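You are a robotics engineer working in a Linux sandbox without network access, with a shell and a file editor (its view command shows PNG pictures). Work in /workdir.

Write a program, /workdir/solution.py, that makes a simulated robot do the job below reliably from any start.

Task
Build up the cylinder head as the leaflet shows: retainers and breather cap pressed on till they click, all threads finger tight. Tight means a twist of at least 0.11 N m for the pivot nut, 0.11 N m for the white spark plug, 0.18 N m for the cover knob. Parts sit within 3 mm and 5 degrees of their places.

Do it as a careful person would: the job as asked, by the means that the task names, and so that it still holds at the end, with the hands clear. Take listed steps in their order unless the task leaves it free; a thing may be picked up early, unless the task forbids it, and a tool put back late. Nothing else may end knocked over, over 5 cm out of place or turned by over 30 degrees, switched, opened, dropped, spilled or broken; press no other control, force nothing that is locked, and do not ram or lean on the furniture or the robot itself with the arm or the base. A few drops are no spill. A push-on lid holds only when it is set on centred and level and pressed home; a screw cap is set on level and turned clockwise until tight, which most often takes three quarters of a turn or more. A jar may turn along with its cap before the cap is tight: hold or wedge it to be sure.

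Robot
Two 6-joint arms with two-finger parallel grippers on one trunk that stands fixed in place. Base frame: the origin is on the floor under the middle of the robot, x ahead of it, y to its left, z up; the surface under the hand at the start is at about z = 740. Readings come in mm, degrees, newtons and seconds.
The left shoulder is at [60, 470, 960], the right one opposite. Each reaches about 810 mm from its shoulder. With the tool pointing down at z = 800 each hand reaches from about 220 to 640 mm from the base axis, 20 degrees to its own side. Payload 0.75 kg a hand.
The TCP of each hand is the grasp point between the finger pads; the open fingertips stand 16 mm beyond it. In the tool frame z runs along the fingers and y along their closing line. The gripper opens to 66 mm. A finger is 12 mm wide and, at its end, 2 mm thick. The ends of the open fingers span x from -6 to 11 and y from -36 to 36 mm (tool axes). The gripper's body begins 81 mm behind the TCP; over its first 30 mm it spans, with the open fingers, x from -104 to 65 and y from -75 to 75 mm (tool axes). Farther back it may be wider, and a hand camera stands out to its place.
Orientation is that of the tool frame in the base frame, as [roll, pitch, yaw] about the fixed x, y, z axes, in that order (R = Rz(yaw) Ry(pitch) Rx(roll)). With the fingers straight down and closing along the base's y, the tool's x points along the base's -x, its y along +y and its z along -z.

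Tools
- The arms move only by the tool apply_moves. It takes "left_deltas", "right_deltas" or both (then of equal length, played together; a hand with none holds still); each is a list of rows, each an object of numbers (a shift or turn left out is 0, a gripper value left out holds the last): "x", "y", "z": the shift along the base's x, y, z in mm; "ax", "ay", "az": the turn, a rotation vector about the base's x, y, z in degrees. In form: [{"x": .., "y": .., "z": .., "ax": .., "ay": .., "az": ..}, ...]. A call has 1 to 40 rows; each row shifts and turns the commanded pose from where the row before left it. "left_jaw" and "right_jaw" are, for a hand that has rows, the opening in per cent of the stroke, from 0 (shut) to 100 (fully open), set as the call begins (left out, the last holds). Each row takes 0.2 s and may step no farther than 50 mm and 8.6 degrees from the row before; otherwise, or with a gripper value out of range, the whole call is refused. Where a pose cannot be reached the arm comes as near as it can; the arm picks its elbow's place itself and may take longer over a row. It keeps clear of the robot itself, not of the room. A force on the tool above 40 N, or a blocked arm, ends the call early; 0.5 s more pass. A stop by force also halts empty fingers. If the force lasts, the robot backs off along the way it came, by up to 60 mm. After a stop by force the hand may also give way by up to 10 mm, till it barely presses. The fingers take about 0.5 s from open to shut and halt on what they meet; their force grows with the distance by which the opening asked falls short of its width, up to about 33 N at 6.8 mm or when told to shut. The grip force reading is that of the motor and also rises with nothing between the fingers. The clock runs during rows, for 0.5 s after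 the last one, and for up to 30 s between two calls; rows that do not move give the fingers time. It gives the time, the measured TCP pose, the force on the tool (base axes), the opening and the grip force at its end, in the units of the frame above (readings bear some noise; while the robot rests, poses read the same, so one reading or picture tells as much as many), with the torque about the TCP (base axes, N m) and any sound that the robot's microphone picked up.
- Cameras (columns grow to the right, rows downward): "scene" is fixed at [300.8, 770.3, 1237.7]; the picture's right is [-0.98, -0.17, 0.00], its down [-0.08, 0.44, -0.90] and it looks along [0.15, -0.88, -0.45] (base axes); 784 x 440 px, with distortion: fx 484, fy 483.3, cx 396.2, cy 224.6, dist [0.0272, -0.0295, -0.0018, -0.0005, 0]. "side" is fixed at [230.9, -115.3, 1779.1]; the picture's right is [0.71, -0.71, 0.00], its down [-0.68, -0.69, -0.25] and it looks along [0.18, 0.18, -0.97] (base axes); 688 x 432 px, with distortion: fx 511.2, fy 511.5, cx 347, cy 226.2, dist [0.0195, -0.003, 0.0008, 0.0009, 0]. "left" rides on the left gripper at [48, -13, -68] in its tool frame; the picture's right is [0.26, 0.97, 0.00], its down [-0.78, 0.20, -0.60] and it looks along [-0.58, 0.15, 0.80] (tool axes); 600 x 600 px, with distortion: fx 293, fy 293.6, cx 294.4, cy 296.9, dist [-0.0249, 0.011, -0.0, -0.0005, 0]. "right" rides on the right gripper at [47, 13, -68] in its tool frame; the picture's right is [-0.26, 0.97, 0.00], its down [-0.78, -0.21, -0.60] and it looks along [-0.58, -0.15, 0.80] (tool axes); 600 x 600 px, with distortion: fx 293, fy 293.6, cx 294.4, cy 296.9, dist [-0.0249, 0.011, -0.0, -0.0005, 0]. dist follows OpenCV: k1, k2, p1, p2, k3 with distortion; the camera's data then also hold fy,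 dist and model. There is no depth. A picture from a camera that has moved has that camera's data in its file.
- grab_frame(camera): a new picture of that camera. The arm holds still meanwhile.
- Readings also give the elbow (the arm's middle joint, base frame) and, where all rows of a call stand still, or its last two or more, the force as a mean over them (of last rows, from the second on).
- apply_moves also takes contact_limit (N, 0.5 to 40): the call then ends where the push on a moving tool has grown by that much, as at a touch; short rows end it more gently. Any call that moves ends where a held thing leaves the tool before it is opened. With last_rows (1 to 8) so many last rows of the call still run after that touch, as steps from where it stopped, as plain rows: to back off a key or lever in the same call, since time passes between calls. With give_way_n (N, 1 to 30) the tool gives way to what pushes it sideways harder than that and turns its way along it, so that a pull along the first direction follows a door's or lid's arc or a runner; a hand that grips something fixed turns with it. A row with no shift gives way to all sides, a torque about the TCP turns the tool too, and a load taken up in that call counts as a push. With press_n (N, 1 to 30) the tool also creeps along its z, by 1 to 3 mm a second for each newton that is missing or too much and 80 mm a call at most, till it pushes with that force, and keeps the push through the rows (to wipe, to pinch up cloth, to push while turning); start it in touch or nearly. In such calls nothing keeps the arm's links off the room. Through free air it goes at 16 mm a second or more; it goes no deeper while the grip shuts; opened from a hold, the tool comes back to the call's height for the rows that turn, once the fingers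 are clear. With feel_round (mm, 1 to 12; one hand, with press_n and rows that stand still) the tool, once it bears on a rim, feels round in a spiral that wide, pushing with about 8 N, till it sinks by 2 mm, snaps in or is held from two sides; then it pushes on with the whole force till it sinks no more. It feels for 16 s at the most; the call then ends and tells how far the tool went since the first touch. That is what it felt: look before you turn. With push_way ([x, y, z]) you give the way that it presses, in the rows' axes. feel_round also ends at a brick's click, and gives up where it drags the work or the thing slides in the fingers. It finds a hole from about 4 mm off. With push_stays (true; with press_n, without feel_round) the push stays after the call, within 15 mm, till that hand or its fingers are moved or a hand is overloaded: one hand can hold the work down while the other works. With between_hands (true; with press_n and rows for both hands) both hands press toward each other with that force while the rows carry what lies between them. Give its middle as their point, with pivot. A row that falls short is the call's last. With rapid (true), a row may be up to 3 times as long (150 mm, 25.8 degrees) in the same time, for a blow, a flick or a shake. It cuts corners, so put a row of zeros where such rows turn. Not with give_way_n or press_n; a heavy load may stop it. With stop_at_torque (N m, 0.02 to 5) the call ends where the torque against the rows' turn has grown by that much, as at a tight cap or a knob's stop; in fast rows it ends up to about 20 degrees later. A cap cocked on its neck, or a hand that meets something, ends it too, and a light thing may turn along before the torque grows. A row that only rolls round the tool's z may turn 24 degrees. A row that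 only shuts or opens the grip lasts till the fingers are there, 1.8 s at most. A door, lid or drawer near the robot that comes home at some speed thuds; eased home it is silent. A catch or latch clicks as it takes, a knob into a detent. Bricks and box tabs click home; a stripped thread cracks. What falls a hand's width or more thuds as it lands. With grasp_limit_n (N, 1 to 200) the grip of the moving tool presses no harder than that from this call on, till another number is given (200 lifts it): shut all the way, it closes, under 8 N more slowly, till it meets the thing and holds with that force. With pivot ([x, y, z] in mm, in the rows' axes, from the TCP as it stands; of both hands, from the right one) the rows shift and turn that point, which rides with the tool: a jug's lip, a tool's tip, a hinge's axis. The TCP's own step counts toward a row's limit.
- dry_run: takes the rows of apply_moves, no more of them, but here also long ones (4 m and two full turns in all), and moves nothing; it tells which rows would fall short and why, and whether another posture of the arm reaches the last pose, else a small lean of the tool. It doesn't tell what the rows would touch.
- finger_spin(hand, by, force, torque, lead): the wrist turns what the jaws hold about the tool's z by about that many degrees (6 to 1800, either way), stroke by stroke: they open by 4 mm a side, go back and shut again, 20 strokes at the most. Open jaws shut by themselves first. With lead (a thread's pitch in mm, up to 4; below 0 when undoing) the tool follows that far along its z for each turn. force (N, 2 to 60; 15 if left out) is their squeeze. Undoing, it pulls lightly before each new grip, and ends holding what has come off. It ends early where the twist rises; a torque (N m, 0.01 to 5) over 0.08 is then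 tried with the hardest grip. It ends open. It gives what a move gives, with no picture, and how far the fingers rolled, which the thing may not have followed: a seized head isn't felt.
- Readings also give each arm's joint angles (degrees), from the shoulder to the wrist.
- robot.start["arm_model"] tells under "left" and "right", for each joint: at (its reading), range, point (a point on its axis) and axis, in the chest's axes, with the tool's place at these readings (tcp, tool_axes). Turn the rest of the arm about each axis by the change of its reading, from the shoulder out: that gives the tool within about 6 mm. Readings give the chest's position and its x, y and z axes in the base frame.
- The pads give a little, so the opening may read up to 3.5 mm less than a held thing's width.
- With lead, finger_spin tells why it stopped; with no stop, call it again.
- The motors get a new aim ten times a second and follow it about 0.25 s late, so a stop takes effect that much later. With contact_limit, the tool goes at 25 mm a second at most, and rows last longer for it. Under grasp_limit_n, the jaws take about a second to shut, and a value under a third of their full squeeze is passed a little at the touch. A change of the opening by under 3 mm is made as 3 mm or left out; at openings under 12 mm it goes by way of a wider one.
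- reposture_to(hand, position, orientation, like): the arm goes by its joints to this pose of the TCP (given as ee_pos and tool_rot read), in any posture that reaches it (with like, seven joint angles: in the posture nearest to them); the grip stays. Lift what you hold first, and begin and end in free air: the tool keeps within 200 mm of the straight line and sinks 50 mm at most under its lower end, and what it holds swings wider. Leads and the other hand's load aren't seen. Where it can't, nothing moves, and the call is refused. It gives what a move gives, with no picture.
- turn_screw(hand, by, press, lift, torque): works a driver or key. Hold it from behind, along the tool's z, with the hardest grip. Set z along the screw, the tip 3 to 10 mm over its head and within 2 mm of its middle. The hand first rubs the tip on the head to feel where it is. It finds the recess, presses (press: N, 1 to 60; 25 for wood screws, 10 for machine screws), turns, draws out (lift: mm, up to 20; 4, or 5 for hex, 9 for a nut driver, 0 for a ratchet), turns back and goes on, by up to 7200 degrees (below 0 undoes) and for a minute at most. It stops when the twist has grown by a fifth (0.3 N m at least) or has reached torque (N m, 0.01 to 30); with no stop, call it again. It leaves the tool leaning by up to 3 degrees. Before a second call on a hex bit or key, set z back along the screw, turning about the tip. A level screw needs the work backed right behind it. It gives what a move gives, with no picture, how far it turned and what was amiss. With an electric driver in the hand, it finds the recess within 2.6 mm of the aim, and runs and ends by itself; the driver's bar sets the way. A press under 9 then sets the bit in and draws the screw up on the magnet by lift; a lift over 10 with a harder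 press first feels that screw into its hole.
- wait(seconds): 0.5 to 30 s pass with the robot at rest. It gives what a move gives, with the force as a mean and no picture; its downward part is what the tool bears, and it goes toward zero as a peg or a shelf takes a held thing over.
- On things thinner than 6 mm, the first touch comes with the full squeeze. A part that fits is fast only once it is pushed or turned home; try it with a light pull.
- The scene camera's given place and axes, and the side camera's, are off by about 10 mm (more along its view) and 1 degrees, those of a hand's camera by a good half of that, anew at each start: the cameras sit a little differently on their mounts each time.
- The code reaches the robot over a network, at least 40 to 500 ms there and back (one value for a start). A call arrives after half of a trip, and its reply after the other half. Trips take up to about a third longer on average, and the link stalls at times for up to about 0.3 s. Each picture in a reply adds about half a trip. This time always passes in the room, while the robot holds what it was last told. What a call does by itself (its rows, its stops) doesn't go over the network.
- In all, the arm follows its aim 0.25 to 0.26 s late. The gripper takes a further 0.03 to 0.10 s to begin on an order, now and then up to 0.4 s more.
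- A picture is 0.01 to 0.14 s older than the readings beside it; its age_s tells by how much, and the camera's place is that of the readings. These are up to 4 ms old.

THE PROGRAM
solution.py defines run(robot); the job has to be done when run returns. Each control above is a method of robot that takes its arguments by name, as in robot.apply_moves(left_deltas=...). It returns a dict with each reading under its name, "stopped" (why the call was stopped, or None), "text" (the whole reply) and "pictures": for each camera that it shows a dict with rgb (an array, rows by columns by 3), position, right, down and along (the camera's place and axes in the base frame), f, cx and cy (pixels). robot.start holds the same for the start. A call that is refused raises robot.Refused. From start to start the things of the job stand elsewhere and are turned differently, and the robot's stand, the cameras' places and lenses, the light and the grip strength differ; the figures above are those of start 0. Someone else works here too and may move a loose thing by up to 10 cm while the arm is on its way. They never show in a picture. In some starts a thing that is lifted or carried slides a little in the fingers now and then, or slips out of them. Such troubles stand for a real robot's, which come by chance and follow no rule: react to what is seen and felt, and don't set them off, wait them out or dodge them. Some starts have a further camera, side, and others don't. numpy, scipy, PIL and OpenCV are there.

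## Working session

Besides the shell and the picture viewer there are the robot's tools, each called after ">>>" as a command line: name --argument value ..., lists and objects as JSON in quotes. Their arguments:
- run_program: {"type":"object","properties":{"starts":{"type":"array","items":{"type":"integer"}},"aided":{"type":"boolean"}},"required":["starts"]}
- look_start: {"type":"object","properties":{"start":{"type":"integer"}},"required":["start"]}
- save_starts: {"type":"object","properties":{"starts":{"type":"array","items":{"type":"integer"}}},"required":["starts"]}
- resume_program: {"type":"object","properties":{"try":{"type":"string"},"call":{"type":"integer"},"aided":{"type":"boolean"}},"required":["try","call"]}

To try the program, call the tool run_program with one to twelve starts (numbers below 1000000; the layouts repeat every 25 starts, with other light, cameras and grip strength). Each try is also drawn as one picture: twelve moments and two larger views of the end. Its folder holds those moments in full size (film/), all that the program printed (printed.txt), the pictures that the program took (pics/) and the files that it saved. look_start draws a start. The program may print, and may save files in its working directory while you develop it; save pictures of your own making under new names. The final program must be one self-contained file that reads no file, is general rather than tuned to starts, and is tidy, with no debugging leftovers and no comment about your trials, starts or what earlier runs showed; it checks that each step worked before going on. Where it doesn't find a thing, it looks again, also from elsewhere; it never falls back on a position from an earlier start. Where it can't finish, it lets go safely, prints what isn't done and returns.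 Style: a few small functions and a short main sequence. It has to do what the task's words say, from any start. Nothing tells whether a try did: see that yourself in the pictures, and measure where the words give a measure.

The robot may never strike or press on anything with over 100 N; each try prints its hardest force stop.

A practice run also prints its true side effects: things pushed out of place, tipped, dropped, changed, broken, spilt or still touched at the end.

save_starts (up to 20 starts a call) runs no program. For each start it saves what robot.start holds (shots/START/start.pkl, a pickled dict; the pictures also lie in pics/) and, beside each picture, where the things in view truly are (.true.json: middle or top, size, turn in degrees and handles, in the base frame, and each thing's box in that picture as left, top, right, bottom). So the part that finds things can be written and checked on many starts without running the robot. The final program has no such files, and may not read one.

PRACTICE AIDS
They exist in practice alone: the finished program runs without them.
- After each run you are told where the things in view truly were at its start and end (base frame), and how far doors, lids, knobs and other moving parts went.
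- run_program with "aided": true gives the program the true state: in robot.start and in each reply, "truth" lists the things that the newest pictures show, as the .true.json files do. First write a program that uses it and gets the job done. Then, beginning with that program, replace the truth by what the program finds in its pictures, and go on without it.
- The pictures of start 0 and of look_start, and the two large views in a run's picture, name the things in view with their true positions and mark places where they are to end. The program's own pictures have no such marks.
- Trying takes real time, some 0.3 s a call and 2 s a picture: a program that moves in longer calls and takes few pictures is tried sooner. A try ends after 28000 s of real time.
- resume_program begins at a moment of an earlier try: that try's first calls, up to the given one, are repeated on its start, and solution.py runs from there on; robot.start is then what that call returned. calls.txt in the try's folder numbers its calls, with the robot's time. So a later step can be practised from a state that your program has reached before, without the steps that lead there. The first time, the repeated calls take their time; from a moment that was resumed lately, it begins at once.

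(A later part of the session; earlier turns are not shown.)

```bash
cd /workdir; cat src/sight.py; cat src/find.py
```

```text
from geom import *

# ---------------------------------------------------------------- pictures

BINS = 8


class Picture:
    """A camera frame. `blind` holds the solids that block its view, in its own frame, and `fingers` those of its hand."""

    def __init__(self, data):
        self.rgb = np.ascontiguousarray(data["rgb"])
        self.focal = np.array([data["f"], data.get("fy", data["f"])])
        self.centre = np.array([data["cx"], data["cy"]])
        self.dist = np.array(data.get("dist", np.zeros(5)), float)
        u, _, v = np.linalg.svd(np.c_[data["right"], data["down"], data["along"]])
        self.pose = pose(data["position"], u @ v)
        self.blind, self.fingers = [], []

    def pixels(self, points):
        """Pixels of points given in the camera's frame."""
        xy = np.clip(points[..., :2] / np.maximum(points[..., 2:], 1), -1.8, 1.8)
        x, y = xy[..., :1], xy[..., 1:]
        k1, k2, p1, p2, k3 = self.dist
        r = x * x + y * y
        skew = np.concatenate([2 * p1 * x * y + p2 * (r + 2 * x * x), p1 * (r + 2 * y * y) + 2 * p2 * x * y], -1)
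        return (xy * (1 + r * (k1 + r * (k2 + r * k3))) + skew) * self.focal + self.centre

    def shows(self, points):
        uv = self.pixels(points)
        seen = (points[:, 2] > 15) & (uv > 4).all(1) & (uv < np.array(self.rgb.shape[1::-1]) - 5).all(1)
        for solid in self.blind:
            seen[seen] = ~behind(solid, np.zeros(3), points[seen])
        return seen

    def outline(self, shape, frame):
        """The visible edges of a shape that stands at `frame` before the camera."""
        points, ways, printed = shape.edges(inv(frame)[:3, 3])
        seen = self.shows(apply(frame, points))
        points, ways = points[seen], ways[seen]
        uv = self.pixels(apply(frame, points))
        along = unit(self.pixels(apply(frame, points + 0.1 * ways)) - uv)
        return points, uv, along, printed[seen]

    @cached_property
    def tone(self):
        return 16 * np.sqrt(cv2.GaussianBlur(self.rgb.astype(np.float32), (0, 0), 0.8) + 4)

    @cached_property
    def chamfer(self):
        """For each direction, the distance from every pixel to the nearest edge that runs that way."""
        smooth = cv2.GaussianBlur(self.tone, (0, 0), 0.7)
        dx, dy = (cv2.Sobel(smooth, cv2.CV_16S, *d) for d in ((1, 0), (0, 1)))
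        size = np.hypot(dx, dy)
        low = max(14.0, 3 * float(np.median(size.max(2))))
        edge = cv2.Canny(dx, dy, low, 1.5 * low, L2gradient=True) > 0
        slope = np.take_along_axis(np.arctan2(dx, -dy), size.argmax(2)[..., None], 2)[..., 0] * BINS / np.pi
        off = [np.abs((slope - k + BINS / 2) % BINS - BINS / 2) for k in range(BINS)]
        return np.array([cv2.distanceTransform(np.uint8(~edge | (o > 0.9)), cv2.DIST_L2, 3).clip(0, 999) for o in off], np.float16)

    def misfit(self, uv, along):
        """Distance from each pixel to an edge of the given direction."""
        way = np.rint(np.arctan2(along[:, 1], along[:, 0]) * BINS / np.pi).astype(int) % BINS
        u, v = (np.clip(np.rint(uv[..., k]).astype(int), 0, self.rgb.shape[1 - k] - 1) for k in (0, 1))
        return np.float32(self.chamfer[way, v, u])

    def crossings(self, uv, along, printed, window):
        """Offsets and strengths of the four clearest edges on a line across each point."""
        s = np.arange(-window - 3, window + 3.1, 0.5)
        line = uv[:, None] + s[:, None] * (along @ [[0, -1], [1, 0]])[:, None]
        tone = sum(sample(self.tone, line + k * along[:, None]) for k in (-1, 0, 1)) / 3
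        step = norm(tone[:, 8:-4] - tone[:, 4:-8], axis=2) / 3.4
        white = cv2.GaussianBlur(tone[..., 0] + tone[..., 2], (7, 1), 1.2)
        left, mid, right = white[:, :-12], white[:, 6:-6], white[:, 12:]
        ridge = np.where(mid - np.maximum(left, right) > 4, (2 * mid - left - right) / 8, 0)
        r = np.where(printed[:, None], ridge, step)
        peaks = np.where((r[:, 1:-1] > r[:, :-2]) & (r[:, 1:-1] >= r[:, 2:]) & (r[:, 1:-1] > 2), r[:, 1:-1], 0)
        i = np.argsort(-peaks, 1)[:, :4]
        a, b, c = (np.take_along_axis(r, i + k, 1) for k in range(3))
        shift = np.clip((a - c) / (2 * np.minimum(a - 2 * b + c, -1e-6)), -0.5, 0.5)
        return s[i + 7] + shift / 2, np.minimum(np.take_along_axis(peaks, i, 1) / 12, 1)


def sample(image, uv):
    return cv2.remap(image, np.float32(uv), None, cv2.INTER_LINEAR, borderMode=cv2.BORDER_REPLICATE)


def linearise(views, place, x):
    """For each view the visible edge points, and how they move in the picture with x."""
    frames = [place(x + 1e-3 * e) for e in np.eye(len(x))]
    for k, ((picture, shape), frame) in enumerate(zip(views, place(x))):
        points, uv, along, printed = picture.outline(shape, frame)
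        if len(points):
            rate = np.stack([picture.pixels(apply(f[k], points)) - uv for f in frames], -1) / 1e-3
            yield picture, uv, along, printed, rate


def search(views, place, x, scales, seed=0):
    """Annealed random search for the x that lays the shapes' edges on the pictures' edges."""
    rng, cloud = np.random.default_rng(seed), None
    found = list(linearise(views, place, x))
    for scale in scales:
        if cloud is None:
            cloud = rng.normal(size=(6000, len(x)))
        else:
            cloud = cloud[rng.integers(len(cloud), size=(3, 2000))]
            cloud = cloud[0] + (cloud[1] - cloud[2]) * rng.uniform(0, 0.7, (2000, 1)) ** 2
        cost = (cloud ** 2).sum(1) / 400
        for picture, uv, along, _, rate in found:
            few = slice(None, None, 1 + len(uv) // 250)
            guess = uv[few] + np.einsum("pij,nj->npi", rate[few], cloud - x)
            cost += np.minimum(picture.misfit(guess, along[few]) / scale, 1).mean(1) / len(found)
        cloud = cloud[np.argsort(cost)[:120]]
    return cloud[0]


def fit(views, place, x, windows):
    """Fit x, which is standard normal beforehand, so that each (picture, shape) agrees at place(x).

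    Returns x, its information matrix and the share of the edges that were found.
    """
    information, share = np.eye(len(x)), 0
    for window in windows:
        sigma, rows = max(0.7, 0.3 * window), []
        for picture, uv, along, printed, rate in linearise(views, place, x):
            across = np.einsum("pi,pij->pj", along @ [[0, -1], [1, 0]], rate)
            rows.append((across, *picture.crossings(uv, along, printed, window)))
        if not rows:
            break
        rate, offset, strength = (np.vstack(column) for column in zip(*rows))
        step = np.zeros(len(x))
        for _ in range(8):
            error = offset - (rate @ step)[:, None]
            weight = strength * np.exp(-0.5 * (error / sigma) ** 2)
            weight /= weight.sum(1, keepdims=True) + 0.1
            gain = rate.T / (2 * sigma) ** 2
            information = gain * weight.sum(1) @ rate + np.eye(len(x))
            step += np.linalg.solve(information, gain @ (weight * error).sum(1) - x - step)
        x, share = x + step, (weight.sum(1) > 0.4).mean()
    return x, information, share
from parts import *

# ---------------------------------------------------------------- finding things

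BOARD_COLOUR = np.float32([0.5, 0.72, 0.637])
SHEET = pose((0, 0, -BOARD_THICK), np.c_[-Y, (0.5, 0, 0.866), (-0.866, 0, 0.5)])
SHEET_REDS = np.vstack([ring(9, 0, (-36, 66), 8), ring(8, 0, (83, 147), 8), ring(16, 0, (121, 55), 12)])
SHEET_EDGES = Shape([prism(plate((420, 300), 0, -2, (0, 152)), 0)], [plate((69, 67), 0, 0, (121, 48))], step=4)
STAND = np.vstack([apply(SHEET, SHEET_EDGES.corners), plate((1, 440), 0, -BOARD_THICK, (190, 0))])


def depth_map(picture, solids):
    """For each pixel its ray, and how deep in the picture that meets one of the solids."""
    height, width = picture.rgb.shape[:2]
    grid = np.float32(np.mgrid[1.5:width:4, 1.5:height:4].T)
    matrix = np.vstack([np.c_[np.diag(picture.focal), picture.centre], Z])
    flat = cv2.undistortPoints(grid.reshape(-1, 1, 2), matrix, picture.dist)[:, 0]
    rays = np.c_[flat, np.ones(len(flat))] @ picture.pose[:3, :3].T
    depth = np.min([entry(solid, picture.pose[:3, 3], rays) for solid in solids] + [np.full(len(rays), 3000)], 0)
    return (cv2.resize(np.float32(a).reshape(*grid.shape[:2], -1), (width, height)) for a in (rays, depth))


def ground(picture, rays):
    """Masks of the pixels that should show bare board and bare table."""
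    eye = picture.pose[:3, 3]
    reach = [(eye[2] - z) / np.maximum(-rays[..., 2], 1e-3) for z in (0, -BOARD_THICK)]
    top, low = ((np.abs(eye[:2] + rays[..., :2] * t[..., None] - BOARD_MIDDLE) - np.divide(BOARD_SIZE, 2)).max(2) for t in reach)
    free = cv2.erode(np.uint8(picture.depth > reach[0] - 1), np.ones((3, 3))) > 0
    return free & (top < -1), free & (top > 1) & (low > 1) & (low < 170) & (eye[0] + rays[..., 0] * reach[1] > -215)


def log_colour(picture, board):
    """Colour in logarithms, balanced on the board's green."""
    rgb = cv2.GaussianBlur(np.float32(picture.rgb), (0, 0), 1) + 4
    green = rgb[..., 1] > 1.2 * rgb[..., 0]
    green &= board if (green & board).sum() > 500 else green
    return np.log(rgb * BOARD_COLOUR / (np.median(rgb[green], 0) if green.any() else 150 * BOARD_COLOUR))


def study(picture, solids):
    """Note, for each pixel, how far off the known things are and how much it looks like each of the parts' colours."""
    rays, picture.depth = depth_map(picture, solids + picture.fingers)
    board, table = ground(picture, rays)
    colour = log_colour(picture, board)
    red, blue = colour[..., 0] - colour[..., 1], colour[..., 2] - colour[..., 1]
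    odd = colour - board[..., None] * np.log(BOARD_COLOUR)
    off_hue = np.hypot(odd[..., 0] - odd[..., 1], odd[..., 2] - odd[..., 1])
    bare, light = board | table, 0
    for blur, spread in ((75, 1.0), (37, 0.3), (25, 0.15)):
        weight = np.float32(bare * np.exp(-(off_hue / 0.12) ** 2 - ((odd[..., 1] - light) / spread) ** 2))
        total, count = (cv2.blur(cv2.blur(a, (blur, blur)), (blur, blur)) for a in (weight * odd[..., 1], weight))
        light = (total + 0.01 * light) / (count + 0.01)
    shade = colour[..., 1] - light
    glare = board & (unit(rays)[..., 2] < -0.93) & (np.hypot(red, blue) < 0.17) & (shade < 0.25)
    maps = [cv2.dilate((blue - 0.17) / 0.1, np.ones((3, 3))), np.minimum((-blue - 0.3) / 0.12, (0.27 - red) / 0.07),
            np.min([(red - 0.19) / 0.06, (0.45 - red) / 0.06, (-blue - 0.18) / 0.08], 0), (red - 0.42) / 0.2,
            np.where(glare & (shade > -0.75), 0.4, bare * np.minimum((-shade - 0.65) / 0.25, (0.28 - np.abs(red - 0.03)) / 0.08)),
            bare * np.minimum((shade - np.where(board, -0.2, 0.03)) / 0.1, (0.22 - np.hypot(red, blue)) / 0.08)]
    unusual = np.maximum(off_hue / 0.12, np.abs(odd[..., 1] - light) / 0.17) - 1
    maps.append(bare * np.maximum(np.minimum(unusual, -np.max(maps[YELLOW:BLACK], 0)), -0.6))
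    picture.tints = np.clip(maps, -1, 1).astype(np.float16)
    picture.tints[:WHITE, picture.rgb.min(2) > 235] = 0


def hide(picture, solids):
    """Take what these solids cover out of a studied picture."""
    _, depth = depth_map(picture, solids)
    covered = cv2.dilate(np.uint8(depth < picture.depth), np.ones((3, 3))) > 0
    picture.depth = np.minimum(picture.depth, depth)
    picture.tints[:, covered] = np.minimum(picture.tints[:, covered], 0)


def spot(picture, points):
    """Pixels of points in the camera's frame, their rows and columns, and whether nothing known hides them."""
    uv = picture.pixels(points)
    u, v = (np.clip(np.rint(uv[..., k]).astype(int), 0, picture.rgb.shape[1 - k] - 1) for k in (0, 1))
    inside = (np.abs(uv[..., 0] - u) < 1) & (np.abs(uv[..., 1] - v) < 1) & (points[..., 2] > 15)
    return uv, v, u, inside & (points[..., 2] < picture.depth[v, u] + 4)


def find_leaflet(pictures):
    """The pose of the leaflet's foot, from its red drawings; None where they don't show."""
    frames = np.array([pose((x, y, 0), turn(yaw * Z)) for x in range(140, 271, 10) for y in range(-200, 201, 10) for yaw in range(-18, 19, 3)])
    score = 0
    for picture in pictures:
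        _, v, u, seen = spot(picture, apply_each(inv(picture.pose) @ frames @ SHEET, SHEET_REDS))
        score = score + (seen * np.float32(picture.tints[RED, v, u])).mean(1)

    def place(x):
        return frames[score.argmax()] @ nudge((8 * x[0], 8 * x[1], 0, 0, 0, 3 * x[2]))

    x, _, _ = fit([(p, SHEET_EDGES) for p in pictures], lambda x: [inv(p.pose) @ place(x) @ SHEET for p in pictures], np.zeros(3), (14, 8, 4))
    return place(x) if score.max() > 0.4 else None


def resting(kind, places, turns):
    """Poses with the part's middle over each place, set down on what is there, and by how much each would rock."""
    frames = np.tile(np.eye(4), (len(places), 1, 1))
    frames[:, :3, :3] = turns
    frames[:, :3, 3] = np.c_[places, np.zeros(len(places))] - turns @ kind.middle
    points = apply_each(frames, kind.hull)
    gap = points[..., 2] - floor_height(points)
    frames[:, 2, 3] -= gap.min(1)
    gap -= gap.min(1, keepdims=True)
    lever = points[..., :2] - apply_each(frames, kind.middle + [kind.weight * Z])[..., :2]
    rock = np.max([np.where(lever @ way[:2] > -1, gap, 99).min(1) for way in ring(1, 0, sides=6)], 0)
    return frames, rock


def likeness(picture, kind, frames, blur):
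    """For each pose the evidence in a picture, from -1 to 1, and how much of the part would show."""
    views, skin, rows = inv(picture.pose) @ frames, kind.sketch.skin, kind.sketch.rows
    eyes = inv(views)[:, :3, 3]

    def facing(points, normals):
        return eyes @ normals.T - (points * normals).sum(1)

    def mean(values, weights):
        return np.bincount(n, values * weights, len(frames)) / (np.bincount(n, weights, len(frames)) + 1e-9)

    area = facing(skin[:, :3], skin[:, 3:6])
    n, k = np.nonzero(area > 0)
    _, v, u, seen = spot(picture, apply_each(views, skin[:, :3])[n, k])
    colour, shown = (mean(seen * a, area[n, k]) for a in (picture.tints[kind.tints[skin[k, 6].astype(int)], v, u], 1))
    f1, f2 = (facing(rows[:, :3], rows[:, i:i + 3]) > 0 for i in (6, 9))
    n, k = np.nonzero((f1 != f2) | (f1 & (rows[:, 12] != Shape.SMOOTH)))
    points, ways = np.einsum("nij,nkj->kni", views[n, :3, :3], rows[k, :6].reshape(-1, 2, 3))
    uv, _, _, seen = spot(picture, points + views[n, :3, 3])
    miss = picture.misfit(uv, picture.pixels(points + ways + views[n, :3, 3]) - uv)
    scale = 1.5 + blur * picture.focal[0] / views[n, 2, 3].clip(30)
    return (colour + mean(seen * (1 - 2 * np.minimum(miss / scale, 1)), rows[k, 13])) / 2, shown


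def evidence(pictures, kind, frames, blur):
    """Mean likeness over the pictures, in which the nearer count more."""
    total, weight = 0, 0.4
    for picture in pictures:
        near = 150 / np.maximum(norm(frames[:, :3, 3] - picture.pose[:3, 3], axis=1), 120)
        like, shown = likeness(picture, kind, frames, blur)
        total, weight = total + near * like, weight + near * shown
    return total / weight


def sightings(pictures, kind, middle, reach):
    """Places round a middle where, seen from above, the colours lie as the part's would; best first."""
    grid = np.dstack(np.meshgrid(*[np.arange(m - r, m + r + 1, 2.0) for m, r in zip(middle, reach)], indexing="ij"))
    points = np.dstack([grid, floor_height(grid) + min(kind.breadth / 2.5, 30)])
    total, count = 0, 0.4
    for picture in pictures:
        _, v, u, seen = spot(picture, apply(inv(picture.pose), points))
        total, count = total + seen * np.float32(picture.tints[:, v, u]), count + seen
    votes, skin, half, score = np.float32(total / count), kind.shape.skin, int(kind.size / 4) + 1, -1
    for yaw in range(0, 360, 15):
        cells = np.rint((skin[:, :3] - kind.middle) @ (turn(yaw * Z) @ kind.rests[0])[:2].T / 2).astype(int) + half
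        stamps = np.zeros((len(votes), 2 * half + 1, 2 * half + 1), np.float32)
        stamps[kind.tints[skin[:, 6].astype(int)], cells[:, 0], cells[:, 1]] = 1
        score = np.maximum(score, sum(cv2.filter2D(votes[k], -1, stamps[k] / stamps.sum(), borderType=cv2.BORDER_CONSTANT) for k in set(kind.tints)))
    peaks = (score >= cv2.dilate(score, np.ones((9, 9)))) & (score > 0.03)
    found = []
    for place in grid[peaks][np.argsort(-score[peaks])]:
        if all(norm(place - other) > kind.size / 6 + 10 for other in found):
            found.append(place)
    return found


def best_views(pictures, point, count=3):
    def worth(picture):
        points = apply(inv(picture.pose), point + ring(12, 3, sides=8))
        return spot(picture, points)[3].mean() / norm(points[0])

    return [picture for picture in sorted(pictures, key=worth, reverse=True)[:count] if worth(picture) > 0]


def climb(pictures, kind, places, turns, blurs, keep):
    """Random hill climbing from each of these poses, of which fewer go on at each stage."""
    rng = np.random.default_rng(0)
    for blur, count in zip(blurs, keep):
        tries = max(5, 200 // len(places))
        kin = np.repeat(np.arange(len(places)), tries)
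        shake = blur * rng.normal(size=(len(kin), 5)) * rng.choice((0, 0.3, 1), (len(kin), 5))
        shake[::tries] = 0
        places, turns = places[kin] + 0.7 * shake[:, :2], Rotation.from_rotvec(shake[:, 2:] * 3 / kind.size) * turns[kin]
        frames, rock = resting(kind, places, turns.as_matrix())
        usual = np.abs(frames[:, 2, 2] - kind.rests[0][2, 2]) < 0.4
        score = evidence(pictures, kind, frames, blur) - np.minimum(rock / (25 + 10 * blur), 0.12) + 0.04 * usual
        best = score.reshape(-1, tries).argmax(1) + np.arange(0, len(kin), tries)
        best = best[np.argsort(-score[best])[:count]]
        places, turns = places[best], turns[best]
    return score[best[0]], frames[best[0]]


def match(pictures, kind, place):
    """The evidence for the part lying about there, and its likeliest pose."""
    pictures = best_views(pictures, np.r_[place, floor_height(place) + 5])
    leans = (0, 0.35, -0.35) if np.ptp(floor_height(place + ring(kind.size / 2, 0)[:, :2])) else (0,)
    turns = Rotation.from_matrix([turn(yaw * Z) @ turn(np.degrees(lean) * np.cross(Z, rest @ kind.long) + 0) @ rest
                                  for rest in kind.rests for lean in leans for yaw in range(0, 360, 20)])
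    places = np.tile(place, (len(turns), 1))
    score, frame = climb(pictures, kind, places, turns, np.geomspace(2 + kind.size / 25, 1, 6), (40, 24, 12, 6, 3, 1))
    return compare(pictures, kind, frame) if score > -0.1 else (score, frame)


def compare(pictures, kind, frame):
    """The likeliest of a pose and those that look much like it: end for end, or rolled over."""
    if kind in (COVER, GASKET):
        changes = [turn(yaw * Z) for yaw in range(0, 360, 90)]
    else:
        rolls = range(0, 360, 90) if kind.turns < 3 else range(0, 360 // kind.turns, 20)
        changes = [turn(flip * Y) @ turn(roll * kind.long) for flip in (0, 180) for roll in rolls]
    shifts = np.outer(np.array([0, -1, 1]) * min(kind.size / 6, 10), frame[:3, :3] @ kind.long)
    places = np.repeat(apply(frame, kind.middle) + shifts, len(changes), 0)[:, :2]
    turns = Rotation.from_matrix(np.tile(frame[:3, :3] @ changes, (len(shifts), 1, 1)))
    return climb(pictures, kind, places, turns, (2.5, 2, 1.4, 1, 0.6), (12, 6, 3, 2, 1))


def refit(kind, frame, pictures, spread, axes=None, wide=False):
    """A pose near `frame` fitted to the pictures' edges, and the share of them that were found."""
    axes = pose(apply(frame, kind.middle)) if axes is None else axes
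    views, x = [(picture, kind.shape) for picture in pictures], np.zeros(6)

    def at(x):
        return axes @ nudge(x * spread) @ inv(axes) @ frame

    def place(x):
        return [inv(picture.pose) @ at(x) for picture in pictures]

    if wide:
        x = search(views, place, x, np.geomspace(25, 3, 9))
    x, _, share = fit(views, place, x, (8, 5, 3, 2))
    return at(x), share


def track(kind, frame, picture, spread, axes=None):
    """Like refit, for a part that may also have shifted by five times the spread; also tells whether it has."""
    near, far = (refit(kind, frame, [picture], np.multiply(spread, 1 + 4 * wide), axes, wide) for wide in (False, True))
    return (*far, True) if far[1] > max(near[1] + 0.1, 0.5) else (*near, False)


def polish(kind, frame, pictures):
    """Fit a resting part closely; one that stands on flat ground is set dead level."""
    middle, axis = apply(frame, kind.middle), frame[:3, 2]
    up = Z * np.sign(axis[2])
    level = angle(axis, up) < 14 and (kind is GASKET or not np.ptp(floor_height(apply(frame, kind.hull))))
    if level:
        frame = about(middle, unit(np.cross(axis, up)) * angle(axis, up)) @ frame
        frame = resting(kind, middle[None, :2], frame[None, :3, :3])[0][0]
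    frame, share = refit(kind, frame, pictures, (2, 2, 0.5, 0.05, 0.05, 8) if level else (2, 2, 1, 4, 4, 5))
    if kind.turns > 6 and not level:
        frame = frame @ pose(rotation=turn(bearing(frame[2, :2]) * Z))
    return frame, share


def overlap(a, b):
    """Whether two (kind, pose) take up the same room."""
    return any((depth_outside(moved(k1.shape.solids, f1), apply(f2, k2.sketch.skin[:, :3])) < 2).mean() > 0.25
               for (k1, f1), (k2, f2) in ((a, b), (b, a)))


def allot(leads, wanted):
    """Of the (evidence, kind, pose) leads those that fit together best, at most as many of each kind as are wanted."""
    if not leads:
        return []
    rows = [[lead[1] is kind for lead in leads] for kind in wanted]
    clashes = [np.isin(np.arange(len(leads)), pair) for pair in itertools.combinations(range(len(leads)), 2)
               if overlap(leads[pair[0]][1:], leads[pair[1]][1:])]
    limits = LinearConstraint(np.array(rows + clashes, float), 0, [*wanted.values()] + [1] * len(clashes))
    worth = [score * kind.size ** 0.25 for score, kind, _ in leads]
    chosen = milp(-np.array(worth), constraints=limits, integrality=1, bounds=(0, 1)).x > 0.5
    return sorted(itertools.compress(leads, chosen), key=lambda lead: -lead[0])


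class Scene:
    """What stands where, as far as it is known."""

    GROUPS = [COVER], [GASKET], [SPRING, NUT, CAP], [KNOB, PLUG, ROCKER, RETAINER, ROD]
    LOOKALIKES = {NUT: CAP, RETAINER: KNOB}

    def __init__(self, deck):
        self.fixtures, self.parts, self.refuted = fixtures(), parts_list(), []
        self.furniture = [faces(corners) for corners in (TABLE, TUB, deck)]
        self.leaflet, self.leaflet_found = faces(STAND * (1, 1.6, 1) + 170 * X), False

    def part_solids(self, *but):
        return [solid for part in self.parts if part not in but for solid in part.solids()]

    def obstacles(self, *but):
        return [*self.fixtures.solids, *self.furniture, self.leaflet, *self.part_solids(*but)]

    def screen(self, picture, part):
        """Note in a picture all that may hide this part."""
        picture.blind = moved(picture.fingers + self.obstacles(part), inv(picture.pose))

    def place_leaflet(self, pictures):
        for picture in pictures:
            picture.blind = moved(picture.fingers + self.fixtures.solids, inv(picture.pose))
            study(picture, self.fixtures.solids + self.furniture)
        found = find_leaflet(pictures)
        if found is not None:
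            self.leaflet, self.leaflet_found = faces(apply(found, STAND)), True

    def leads(self, kind, pictures, places, least):
        """Evidence, kind and pose for each place at which such a part may lie."""
        for place in places:
            score, frame = match(pictures, kind, place)
            doubts = sum(other is kind and norm(apply(frame, kind.middle) - where) < 15 for other, where in self.refuted)
            doubts += self.leaflet_found and depth_outside([self.leaflet], apply(frame, kind.hull)).min() < -7
            if score > least:
                yield score * 0.3 ** doubts, kind, frame

    def locate(self, parts, pictures, middle=(20, 0), reach=(240, 450), hints=(), least=0.02):
        """Look for these parts in the pictures; one that isn't there is left without a pose."""
        for part in parts:
            part.lose()
        for picture in pictures:
            study(picture, [*self.fixtures.solids, *self.furniture, self.leaflet])
            hide(picture, self.part_solids())
            self.screen(picture, None)
        for group in self.GROUPS:
            wanted, leads = Counter(part.kind for part in parts if part.kind in group), []
            for kind, count in wanted.items():
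                places = sightings(pictures, kind, middle, reach)[:2 if hints else 4 + count]
                leads += self.leads(kind, pictures, [*hints, *places], least)
            for score, kind, frame in allot(leads, wanted):
                part = next(part for part in parts if part.kind is kind and part.pose is None)
                part.pose, _ = polish(kind, frame, best_views(pictures, apply(frame, kind.middle)))
                part.score = score  # dev
                for picture in pictures:
                    hide(picture, part.solids())

    def confirm(self, part, picture):
        """Check in a close picture that the part is where it was believed to be, and how it lies."""
        kind, place = part.kind, part.middle()
        if part.perched:
            part.pose, share, _ = track(kind, part.pose, picture, (1, 1, 0.7, 1, 1, 3))
            if share < 0.4:
                part.lose()
        else:
            rivals = {other: other.pose for other in self.parts if other.kind is self.LOOKALIKES.get(kind) and not other.perched}
            self.locate([part, *rivals], [picture], place[:2], [20 + kind.size / 2] * 2, [place[:2]], least=0.12)
            for other, former in rivals.items():
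                other.pose = other.pose if part.pose is None and other.pose is not None else former
        if part.pose is None:
            self.refuted.append((kind, place))
        return part.pose is not None
```

```bash
cd /workdir; cat dev/phys.py dev/rec.py solution.py tools/p1.py tools/p2.py tools/p3.py tools/surv.py tools/over.py tools/mont.py tools/pall.sh; ls runs | tail -5; ls runs/021_start37
```

```text
import sys,pickle,time; sys.path[:0]=['/workdir/src','/workdir/dev']
from plan import *
from rec import Rec
np.set_printoptions(suppress=True,linewidth=200,precision=1)
LOG=None
def say(*a):
    global LOG
    if LOG is None: LOG=open('log.txt','w')
    print(len([e for e in W.robot.log if e['name']!='note'])+W.first,*a,file=LOG,flush=True)
NAMES={'valve spring':SPRING,'spring retainer':RETAINER,'push rod':ROD,'rocker arm':ROCKER,'pivot nut':NUT,'white spark plug':PLUG,'cork gasket':GASKET,'rocker cover':COVER,'cover knob':KNOB,'breather cap':CAP}
class W: first=0
def truth():
    for e in W.robot.log[::-1]:
        if e['name']=='grab_frame': return things(e['reply']['truth'])
    return things(W.robot.start['truth'])
def things(t): return t['things'] if isinstance(t,dict) else t
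def true_pose(t):
    k=NAMES[t['name']];R=turn((t['yaw']+90)*Z);return pose(np.array(t['centre'])-W.H-R@k.middle,R)
def told(kind,at):
    c=[t for t in truth() if NAMES.get(t['name']) is kind]
    if not c: return None
    t=min(c,key=lambda t:norm(t['centre']-W.H-at));return f"{t['name']} {true_pose(t)[:3,3]} yaw {(t['yaw']+270)%360-180} tilt {t['tilt']}"
def show(p): return f"{p[:3,3]} z{np.degrees(p[:2,2])} yaw {bearing(p[:,0]):.0f}"
def setup(robot):
    W.robot=robot=Rec(robot);T=truth();W.H=np.r_[[t for t in T if 'head' in t['name']][0]['centre'][:2],750]
    W.scene=scene=Scene();work=find_board([Picture(p) for p in robot.start['pictures'].values()])
    W.arms={s:Arm(robot,s,work,scene) for s in('left','right')};W.work=work
    for t in T:
        if t['name'] in NAMES:
            free=[p for p in scene.parts if p.kind is NAMES[t['name']] and p.pose is None]
            if free: free[0].pose=true_pose(t);free[0].tilt=t['tilt']
    for a in W.arms.values():
        a.anchor();p=a.look(True);say('look',a.side,p.finger_share,p.share)
def save(tag):
    n=len([e for e in W.robot.log if e['name']!='note'])+W.first
    for a in W.arms.values(): a.robot=None;a.reply=None
    pickle.dump((n,W.H,W.work,[(p.pose,p.done) for p in W.scene.parts],{s:{k:v for k,v in a.__dict__.items() if k not in('scene','held')}|{'held':a.held and W.scene.parts.index(a.held)} for s,a in W.arms.items()}),open(f'state_{tag}.pkl','wb'))
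    for a in W.arms.values(): a.robot=W.robot
    W.robot.save();say('saved',tag)
def restore(robot,path):
    W.robot=Rec(robot);W.first,W.H,W.work,parts,arms=pickle.load(open(path,'rb'));W.scene=Scene();W.arms={};W.robot.note(first=W.first)
    for p,(a,b) in zip(W.scene.parts,parts): p.pose,p.done=a,b
    for s,d in arms.items():
        a=W.arms[s]=Arm.__new__(Arm);a.__dict__.update(d);a.bias=d.get('bias',np.zeros(6));a.robot,a.scene=W.robot,W.scene;a.held=None if d['held'] is None else W.scene.parts[d['held']]
    r=W.robot.wait(seconds=.5)
    for a in W.arms.values(): a.read(r)
def look(arm,fingers=False,**k):
    p=arm.look(fingers);W.robot.note(pose=p.pose,seat=arm.cal.seat(),tool=arm.tool,gap=arm.gap,share=p.share,hold=arm.hold if arm.held else None,held=arm.held and arm.held.kind.name,side=arm.side,**k);return p
def refit(part,pictures,spread=(2,2,.5,1,1,5)):
    mid=apply(part.pose,part.kind.middle)
    def at(x): x=x*spread;return pose(x[:3])@about(mid,x[3:])@part.pose
    x,_,share=fit([(p,part.kind.shape) for p in pictures],lambda x:[inv(p.pose)@at(x) for p in pictures],np.zeros(6),(7,4,2,2))
    return at(x),share
def inhand(arm,picture,spread=(1.5,.4,1,1.5,3,3)):
    def at(x): x=x*spread;return pose(x[:3])@about(PAD,x[3:])@arm.hold
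    x,_,share=fit([(picture,arm.held.kind.shape)],lambda x:[inv(arm.cal.seat())@at(x)],np.zeros(6),(9,5,3,2))
    return at(x),share,x*spread
def choose(part,arms,leans=(0,12,24,34,-12,-24),goal=None):
    k=part.kind;out=[];goal=part.goal if goal is None else goal
    s1=nearby(W.scene.obstacles(part),part.pose[:3,3]);s2=nearby(W.scene.obstacles(part),goal[:3,3])
    for arm in arms:
        for (m,h,w),lean in itertools.product(k.grips,leans):
            G=grip_frame(np.add(m,Z*abs(lean)/20),h,lean);A=[f@G for f in spun(part.pose,k.turns)];B=[f@G for f in spun(goal,24 if k.turns>2 else k.turns)]
            a,i=best_pose(arm,A,w+OPENING,s1)
            if i is None or a==np.inf: continue
            b,j=best_pose(arm,B,w+4,s2)
            if b<np.inf: out.append((a+b,arm,G,w,A[i]@inv(G),B[j]@inv(G),lean))
    return min(out,key=lambda o:o[0]) if out else None
def state(arm):
    r,s=arm.reply,arm.side
    return f"pad {apply(arm.tool,PAD)} F {r[s+'_force']} T {r[s+'_wrist_torque']} gap {arm.gap} {r['stopped'] or ''} "+' | '.join(l for l in r['text'].split('\n') if not l.startswith(('left','right','time_s','chest','truth','stops so')))[:400]
def servo(arm,goal,point=PAD,tol=(.6,1.2),n=5):
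    o=[]
    for k in range(n):
        p=look(arm,tag='servo');m=apply(goal,point)-apply(arm.tool,point);o.append(str(m))
        if norm(m[:2])<tol[0] and abs(m[2])<tol[1]: break
        arm.move([arm.steer(goal,point,tol[1])]);o.append('>'+str(apply(goal,point)-apply(arm.tool,point)))
    say('  servo',f'{p.share:.2f}',*o);return p
def pick(arm,part,G,w,start):
    part.pose=start
    arm.travel(arm.joints(lifted(start@G,40)),jaw=66);p=look(arm,True,tag='pre');f,sh=refit(part,[p]);say(' pre',f'{p.share:.2f} {p.finger_share:.2f} fit {show(f)} {sh:.2f} |',told(part.kind,start[:3,3]))
    arm.glide(lifted(start@G,12),jaw=min(66,w+OPENING));p2=look(arm,tag='near');f,sh=refit(part,[p,p2]);say(' near',f'{p2.share:.2f} fit {show(f)} {sh:.2f}')
    arm.move([arm.steer(lifted(start@G,1))]);servo(arm,start@G,tol=(1,.8))
    arm.grip(0);arm.hold=inv(arm.tool)@start;arm.hold[1,3]=inv(G)[1,3];arm.held=part
    arm.rise(42 if part.kind is ROD else 25);p=look(arm,tag='held');h,sh,x=inhand(arm,p);say(' held',f'gap {arm.gap} {p.share:.2f} inhand {x} {sh:.2f} pred {show(arm.tool@arm.hold)} |',told(part.kind,start[:3,3]+30*Z))
def hover(arm,goal,height,use=True):
    part=arm.held;W.last=999
    def aim(h): return pose(np.r_[goal[:2,3],h],goal[:3,:3])@inv(arm.hold)
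    arm.travel(arm.joints(aim(height+20)))
    p=look(arm,tag='hover');hh,sh,x=inhand(arm,p);say(' hover',f'{p.share:.2f} inhand {x} {sh:.2f} pred {show(arm.tool@arm.hold)} fit {show(arm.tool@hh)} |',told(part.kind,goal[:3,3]))
    if use: arm.hold=hh
    arm.glide(aim(height+6));p=servo(arm,aim(height),arm.hold[:3,3],(.6,2));say(' over',f'pred {show(arm.tool@arm.hold)} |',told(part.kind,goal[:3,3]))
    return aim
def down(arm,aim,h,force=0,**k):
    now=arm.tool@arm.hold;tip=arm.hold[:3,3];goal=pose((aim(h)@arm.hold)[:3,3]-now[:3,3])@arm.tool
    path=[arm.steer(goal,tip,2)] if now[2,3]-h<12 else arm.line(arm.tool,goal,arm.q)
    if now[2,3]>getattr(W,'last',999)+6: raise Setback('blocked')
    W.last=h
    arm.move(path,pace=.3,push=arm.lean_on(-force*Z,tip),learn=0,**k);s=state(arm);look(arm,tag='down');say(' down to',h,force,show(arm.tool@arm.hold),s,'|',told(arm.held.kind,aim(h)[:3,3]))
def release(arm,more=6,up=45):
    part=arm.held;part.pose=arm.tool@arm.hold
    if (np.abs(arm.aim-arm.q)-SLACK).max()>.3: arm.move([arm.q],learn=0)
    arm.grip(arm.gap+more);arm.held=None;say(' open',state(arm));arm.rise(up);look(arm,tag='after');say(' after',apply(arm.tool,PAD),told(part.kind,part.pose[:3,3]))
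TIP=np.array([3.5,0,15])
def poke(arm,part,at,gap,forces):
    TIP=np.array([3.5-4.9*np.clip(arm.tool[2,0]*15,-1,1),0,15])
    tool=pose(at-apply(arm.tool,TIP))@arm.tool;arm.grip(gap);servo(arm,lifted(tool,4),TIP,(.7,2));arm.move([arm.steer(tool,TIP)],push=arm.lean_on(-2*Z,TIP));q=arm.q
    for f in forces:
        arm.move([q],pace=.3,push=arm.lean_on(-f*Z,TIP));say(' poke',f,state(arm))
        if arm.reply.get('heard'): break
    arm.move([arm.q]);say(' relax',state(arm));arm.rise(40);look(arm,tag='after');say(' after',apply(arm.tool,PAD),told(part.kind,at))
def park(arm):
    s=1 if arm.side=='left' else -1;arm.travel(np.array([-s*10.,-25,125,0,70,0]))
def spin(arm,**k):
    r=arm.call('finger_spin',hand=arm.side,**k);arm.aim=arm.q-sag(arm.q);say(' spin',k,state(arm));look(arm,tag='spun');say('   ',told(arm.held.kind,apply(arm.tool,PAD)))

def arc(arm,tool,axis,a,b,dz=0):
    n=int(abs(b-a)/6)+1;path=[];q=arm.q
    for t in np.arange(1,n+1)/n:
        q=arm.joints(lifted(about(axis,(a+(b-a)*t)*Z)@tool,dz*t),q)
        if q is None: raise Setback('arc')
        path.append(q)
    return path
import pickle,time
class Rec:
    """Wraps the robot and logs every call."""
    def __init__(s,robot): s._r=robot;s.start=robot.start;s.Refused=robot.Refused;s.log=[];s.truth=robot.start.get('truth')
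    def __getattr__(s,name):
        f=getattr(s._r,name)
        def call(**k):
            t=time.time();r=f(**k)
            s.log.append(dict(name=name,args=k,real=time.time()-t,reply={a:b for a,b in r.items() if a!='pictures'}));return r
        return call
    def note(s,**k): s.log.append(dict(name='note',**k))
    def save(s): pickle.dump(s.log,open('log.pkl','wb'))
import sys; sys.path.insert(0,'/workdir/dev')
from phys import *
def run(robot):
    out=[]
    try:
        setup(robot);A=W.arms
        for p in W.scene.parts: p.pose=None
        for s,sg in(('left',1),('right',-1)):
            if s=='left': park(A['right'])
            else: park(A['left'])
            arm=A[s]
            for x,y in((-90,90),(-90,300),(110,300),(110,90)):
                c,q=vantage(arm,(x,y*sg,0),270)
                if q is None: say('no vantage',s,x,y);continue
                arm.travel(q);p=look(arm,True);say(s,x,y,round(c,1),q,f'{p.share:.2f} {p.finger_share:.2f}',np.array(arm.cal.debug),arm.cal.state[:16])
                out.append(dict(call=len([e for e in W.robot.log if e['name']!='note']),side=s,pose=p.pose,blind=p.blind,share=p.share,truth=truth(),H=W.H))
    finally: W.robot.save();pickle.dump(out,open('survey.pkl','wb'))
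"""offline planning over layouts with found poses"""
import sys; sys.path[:0]=['/workdir/tools']
from surv import *
from job import *
KINDS={k.name:k for k in NAMES.values()}
FOUND={**pickle.load(open('/workdir/v/foundA.pkl','rb')),**pickle.load(open('/workdir/v/foundB.pkl','rb'))}
def team_for(L):
    T,H=start_truth(L);work=pose(H);S=Scene(apply(inv(work),prism(plate((500,1500),0,-250,(-110,0)),-120)+(60,0,960)));S.leaflet=FOUND[L][1]
    for name,f,sc,ok,t in FOUND[L][0]:
        p=next(p for p in S.parts if p.kind.name==name and p.pose is None);p.pose=f
    arms=[]
    for s in('left','right'):
        a=Arm.__new__(Arm);a.side=s;a.shoulder=shoulder(s);a.mount=MOUNT[s];a.scene=S;a.cal=Calibration(pose(-a.shoulder)@work,a.mount);a.q=np.array([-10*np.sign(a.shoulder[1]),-25,125,0,70,0]);a.whim=np.zeros(6);a.held=None;arms.append(a)
    return arms,S,H
def lean_of(g): return round(np.degrees(np.arctan2(-g.tool[2,0],-g.tool[2,2])))
if __name__=='__main__':
  for L in map(int,sys.argv[1:]):
    arms,S,H=team_for(L);o=[];t0=time.time()
    for part in S.parts:
        k=part.kind;w=k.name.split()[-1][:3]+':'
        try:
            for n in range(4):
                plan=choose(arms,S,part);c,j=giving(plan.arm,plan.ends,plan.grasp,S.obstacles(part));end=plan.ends.poses[j]
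                w+=f"{plan.arm.side[0]}{plan.cost:.0f}/{lean_of(plan.grasp)}"+('' if plan.ends.final else f"({end[0,3]:.0f},{end[1,3]:.0f},{angle(end[:3,2],Z):.0f})>")
                if plan.ends.final:
                    if k is GASKET: w+=f"d{end[2,3]-98:.0f}"
                    break
                rest=min(k.rests,key=lambda r:norm(r[2]-end[2,:3]) if k.turns<3 else min(abs(r[2,2]-e[2,2]) for e in k.alike(end)));best=None
                up=end[2,:3];want=rest[2] if k.turns<3 else (np.sign(up[2])*Z if abs(rest[2,2])>.9 else unit(up*(1,1,0)))
                fix=turn(unit(np.cross(want,up))*angle(want,up));part.pose=resting(k,apply(end,k.middle)[None,:2],(end[:3,:3]@fix)[None])[0][0];part.perched=False
            part.pose=lifted(part.goal,k.loose);part.perched=True
            if k.thread: a,T=stroke(arms,S,part);w+=f" s{a.side[0]}{15*(len(T)-1)}/{angle(T[0][:3,2],-Z):.0f}"
            if k.click:
                tools=np.vstack([leaning(spun(lifted(part.pose,k.click[0])),lean,FINGER_EDGE) for lean in range(9,50,8)]);a,t=approach(arms,tools,round(k.click[1]),S.obstacles(part));w+=f" p{angle(t[:3,2],-Z):.0f}" if a else ' NOPRESS'
        except Setback as e: w+=' !!'+str(e)
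        part.pose=part.goal;part.perched=True;o.append(w)
    print(L,H[:2],' '.join(o),f'{time.time()-t0:.0f}s',flush=True)
import sys; sys.path[:0]=['/workdir/tools']
from p1 import *
for a in sys.argv[1:]:
    L,n=map(int,a.split(':'));arms,S,H=team_for(L)
    for p in S.parts[:n]: p.pose=p.goal
    part=S.parts[n];k=part.kind;print('==',a,k.name,part.middle(),part.pose[:3,2],part.pose[:3,0],'spots',[tuple(s.round()) for s in free_spots(arms,S,part)].__repr__().replace('np.float64',''))
    for what,P,lift,lean in(('take',k.alike(part.pose),HOVER,STEEPEST),('give',goal_ends(part).poses,goal_ends(part).lift,k.lean)):
      for arm in arms:
        rows={}
        for g in grasps(k):
            T=P@g.tool;c=strain(arm,T,g.gap,lift,lean)
            if c.min()<np.inf:
                b,j=cheapest(arm,T,g.gap if what=='take' else round(g.width)+5,S.obstacles(part),lift=lift,lean=lean)
                rows[lean_of(g)]=min(rows.get(lean_of(g),(np.inf,np.inf)),(round(b+g.fee,0),round(c.min(),0)))
        print(' ',what,arm.side,' '.join(f'{l}:{b:.0f}({c:.0f})' for l,(b,c) in sorted(rows.items())))
"""top views of cases L:n"""
import sys; sys.path[:0]=['/workdir/tools']
from p1 import *
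def top(L,n,size=300,R=130):
    arms,S,H=team_for(L)
    for p in S.parts[:n]: p.pose=p.goal
    part=S.parts[n];c=part.middle();g=np.linspace(R,-R,size);P=np.dstack([*np.meshgrid(c[0]+g,c[1]+g,indexing='ij'),np.full((size,size),400.)]).reshape(-1,3)
    def height(solids):
        h=np.full(len(P),-50.)
        for s in solids:
            nz=s[:,2];d=P@s[:,:3].T+s[:,3];t=d/np.where(np.abs(nz)<1e-6,-1e-9,nz)
            enter=np.where(nz>1e-6,t,0).max(1);leave=np.where(nz<=1e-6,t,1e9).min(1);h=np.where(enter<leave,np.maximum(h,400-enter),h)
        return h.reshape(size,size)
    h=height([s for s in S.obstacles(part) if depth_outside([s],c[None])[0]<200]);im=cv2.applyColorMap(np.uint8(np.clip(np.sqrt(np.maximum(h+10,0))*20,0,255)),cv2.COLORMAP_VIRIDIS);im[height(part.solids())>-40]=(0,0,255)
    t=''
    for a in arms:
        v=a.cal.base()[:3,3]-c;u=unit(v[:2]);t+=f' {a.side[0]}{norm(v[:2]):.0f}'
        if norm(v[:2])<780: cv2.line(im,(int(size/2-u[1]*size*.3),int(size/2-u[0]*size*.3)),(int(size/2-u[1]*size*.48),int(size/2-u[0]*size*.48)),(255,255,255),1)
    cv2.putText(im,f'{L}:{n} {part.kind.name.split()[-1]}{t} t{angle(part.pose[:3,2],Z):.0f}',(3,14),0,.45,(255,255,255));return cv2.copyMakeBorder(im,1,1,1,1,0)
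ims=[top(*map(int,a.split(':')),size=230) for a in sys.argv[1:]];ims+=[ims[0]*0]*(-len(ims)%7)
cv2.imwrite('/workdir/v/b.png',np.vstack([np.hstack(ims[k:k+7]) for k in range(0,len(ims),7)]))
import sys; sys.path[:0]=['/workdir/tools','/workdir/dev']
from replay import *
from find import *
NAMES={'valve spring':SPRING,'spring retainer':RETAINER,'push rod':ROD,'rocker arm':ROCKER,'pivot nut':NUT,'white spark plug':PLUG,'cork gasket':GASKET,'rocker cover':COVER,'cover knob':KNOB,'breather cap':CAP}
RUNS={int(d.split('start')[1])%25:d for d in sorted(glob.glob('/workdir/runs/02[01]_*'))}
def things(t): return t['things'] if isinstance(t,dict) else t
def survey(L):
    d=RUNS[L];S=pickle.load(open(d+'/survey.pkl','rb'))
    fs=[f for f in sorted(glob.glob(d+'/pics/*.png'),key=lambda f:int(f.split('/')[-1].split('_')[0])) if '/000_' not in f][-len(S):]
    P=[];T={}
    for f,e in zip(fs,S):
        p=load(f);p.pose=e['pose'];p.blind=e['blind'];p.fingers=moved(p.blind,p.pose);p.share=e['share'];p.f=f;p.side=e['side'];P.append(p)
        for t in things(e['truth']):
            c=np.array(t['centre'])-e['H']
            T[t['name'],tuple(np.round(c/3))]=dict(t,c=c)
    out=[]
    for t in T.values():
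        if not any(o['name']==t['name'] and norm(o['c']-t['c'])<6 for o in out): out.append(t)
    return P,out
if __name__=='__main__':
    for L in sorted(RUNS):
        P,T=survey(L);print(L,len(P),[round(p.share,2) for p in P],len([t for t in T if t['name'] in NAMES]))
def start_truth(L):
    out={}
    for f in glob.glob(f'/workdir/shots/{L}/pics/*.true.json'):
        for t in things(json.load(open(f))): out[t['name'],tuple(np.round(t['centre']))]=t
    H=np.r_[[t for t in out.values() if 'head' in t['name']][0]['centre'][:2],750]
    return [dict(t,c=np.array(t['centre'])-H) for t in out.values()],H
"""over.py run out crop scale cols calls...: pictures with the model drawn (crop round the pads)"""
import sys; sys.path[:0]=['/workdir/tools','/workdir/dev']
from replay import *
from parts import *
KINDS={k.name:k for k in(SPRING,RETAINER,ROD,ROCKER,NUT,PLUG,GASKET,COVER,KNOB,CAP)}
def entries(run):
    L=pickle.load(open(f'{run}/log.pkl','rb'));fs=[f for f in sorted(glob.glob(run+'/pics/*.png'),key=lambda f:int(f.split('/')[-1].split('_')[0])) if '/000_' not in f]
    first=L[0].get('first',64 if '010' in run else 0)
    G=[k for k,e in enumerate(L) if e['name']=='grab_frame'];fs=fs[len(fs)-len(G):];out={}
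    for f,k in zip(fs,G):
        n=L[k+1] if k+1<len(L) and L[k+1]['name']=='note' else {}
        out[first+sum(e['name']!='note' for e in L[:k+1])]=dict(n,f=f,truth=L[k]['reply'].get('truth'))
    return out
if __name__=='__main__':
    run,out,crop,sc,cols=sys.argv[1:6];crop,sc,cols=int(crop),float(sc),int(cols);E=entries(run);ims=[]
    for a in sys.argv[6:]:
        e=E[int(a.rstrip('n'))];p=load(e['f']);p.blind=moved([faces(f) for f in fingers(e['gap'],2.2,.5)],inv(e['seat']))
        im=cv2.resize((255*(p.rgb[:,:,::-1]/255.)**.65).astype(np.uint8),None,fx=sc,fy=sc,interpolation=cv2.INTER_CUBIC)
        if a[-1]!='n':
            draw(p,FIX,inv(e['pose']),im,sc,(0,255,0))
            if e['held']: draw(p,KINDS[e['held']].shape,inv(e['seat'])@e['hold'],im,sc)
        c=p.pixels(apply(inv(e['seat']),(e['hold'][:3,3]+PAD)/2 if e['held'] else PAD+5*Z));u,v=np.clip(c-crop/2,0,600-crop)
        im=im[int(v*sc):int(v*sc)+int(crop*sc),int(u*sc):int(u*sc)+int(crop*sc)][::-1,::-1].copy();cv2.putText(im,a,(4,14),0,.5,(0,255,255));ims.append(im)
    ims+=[ims[0]*0]*(-len(ims)%cols);cv2.imwrite(out,np.vstack([np.hstack(ims[k:k+cols]) for k in range(0,len(ims),cols)]))
import sys,cv2,numpy as np,os
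# usage: mont.py out cols scale [rot] files...
out,cols,sc=sys.argv[1],int(sys.argv[2]),float(sys.argv[3]); fs=sys.argv[4:]
rot=False
if fs[0]=='rot': rot=True; fs=fs[1:]
ims=[]
for f in fs:
    im=cv2.imread(f)
    if rot: im=im[::-1,::-1].copy()
    im=cv2.resize(im,None,fx=sc,fy=sc,interpolation=cv2.INTER_CUBIC if sc>1 else cv2.INTER_AREA)
    cv2.putText(im,os.path.basename(f)[:-4],(4,14),0,0.5,(0,255,255),1); ims.append(im)
H=max(i.shape[0] for i in ims);W=max(i.shape[1] for i in ims)
rows=(len(ims)+cols-1)//cols
M=np.zeros((rows*H,cols*W,3),np.uint8)
for k,im in enumerate(ims): M[k//cols*H:k//cols*H+im.shape[0],k%cols*W:k%cols*W+im.shape[1]]=im
cv2.imwrite(out,M)
export OMP_NUM_THREADS=1 OPENBLAS_NUM_THREADS=1; cd /workdir; (python3 tools/p1.py 0 1 2 3 4 5 6 7 8 9 10 11 > v/pa.txt 2>&1 &  python3 tools/p1.py 13 15 16 17 18 19 20 21 22 23 24 > v/pb.txt 2>&1; wait); cat v/pa.txt v/pb.txt | sed 's/no hand can take the [a-z ]*[a-z] \([a-z]*:\)/ \1/g'
021_start45
021_start46
021_start47
021_start48
021_start49ls: cannot access 'runs/021_start37': No such file or directory
```

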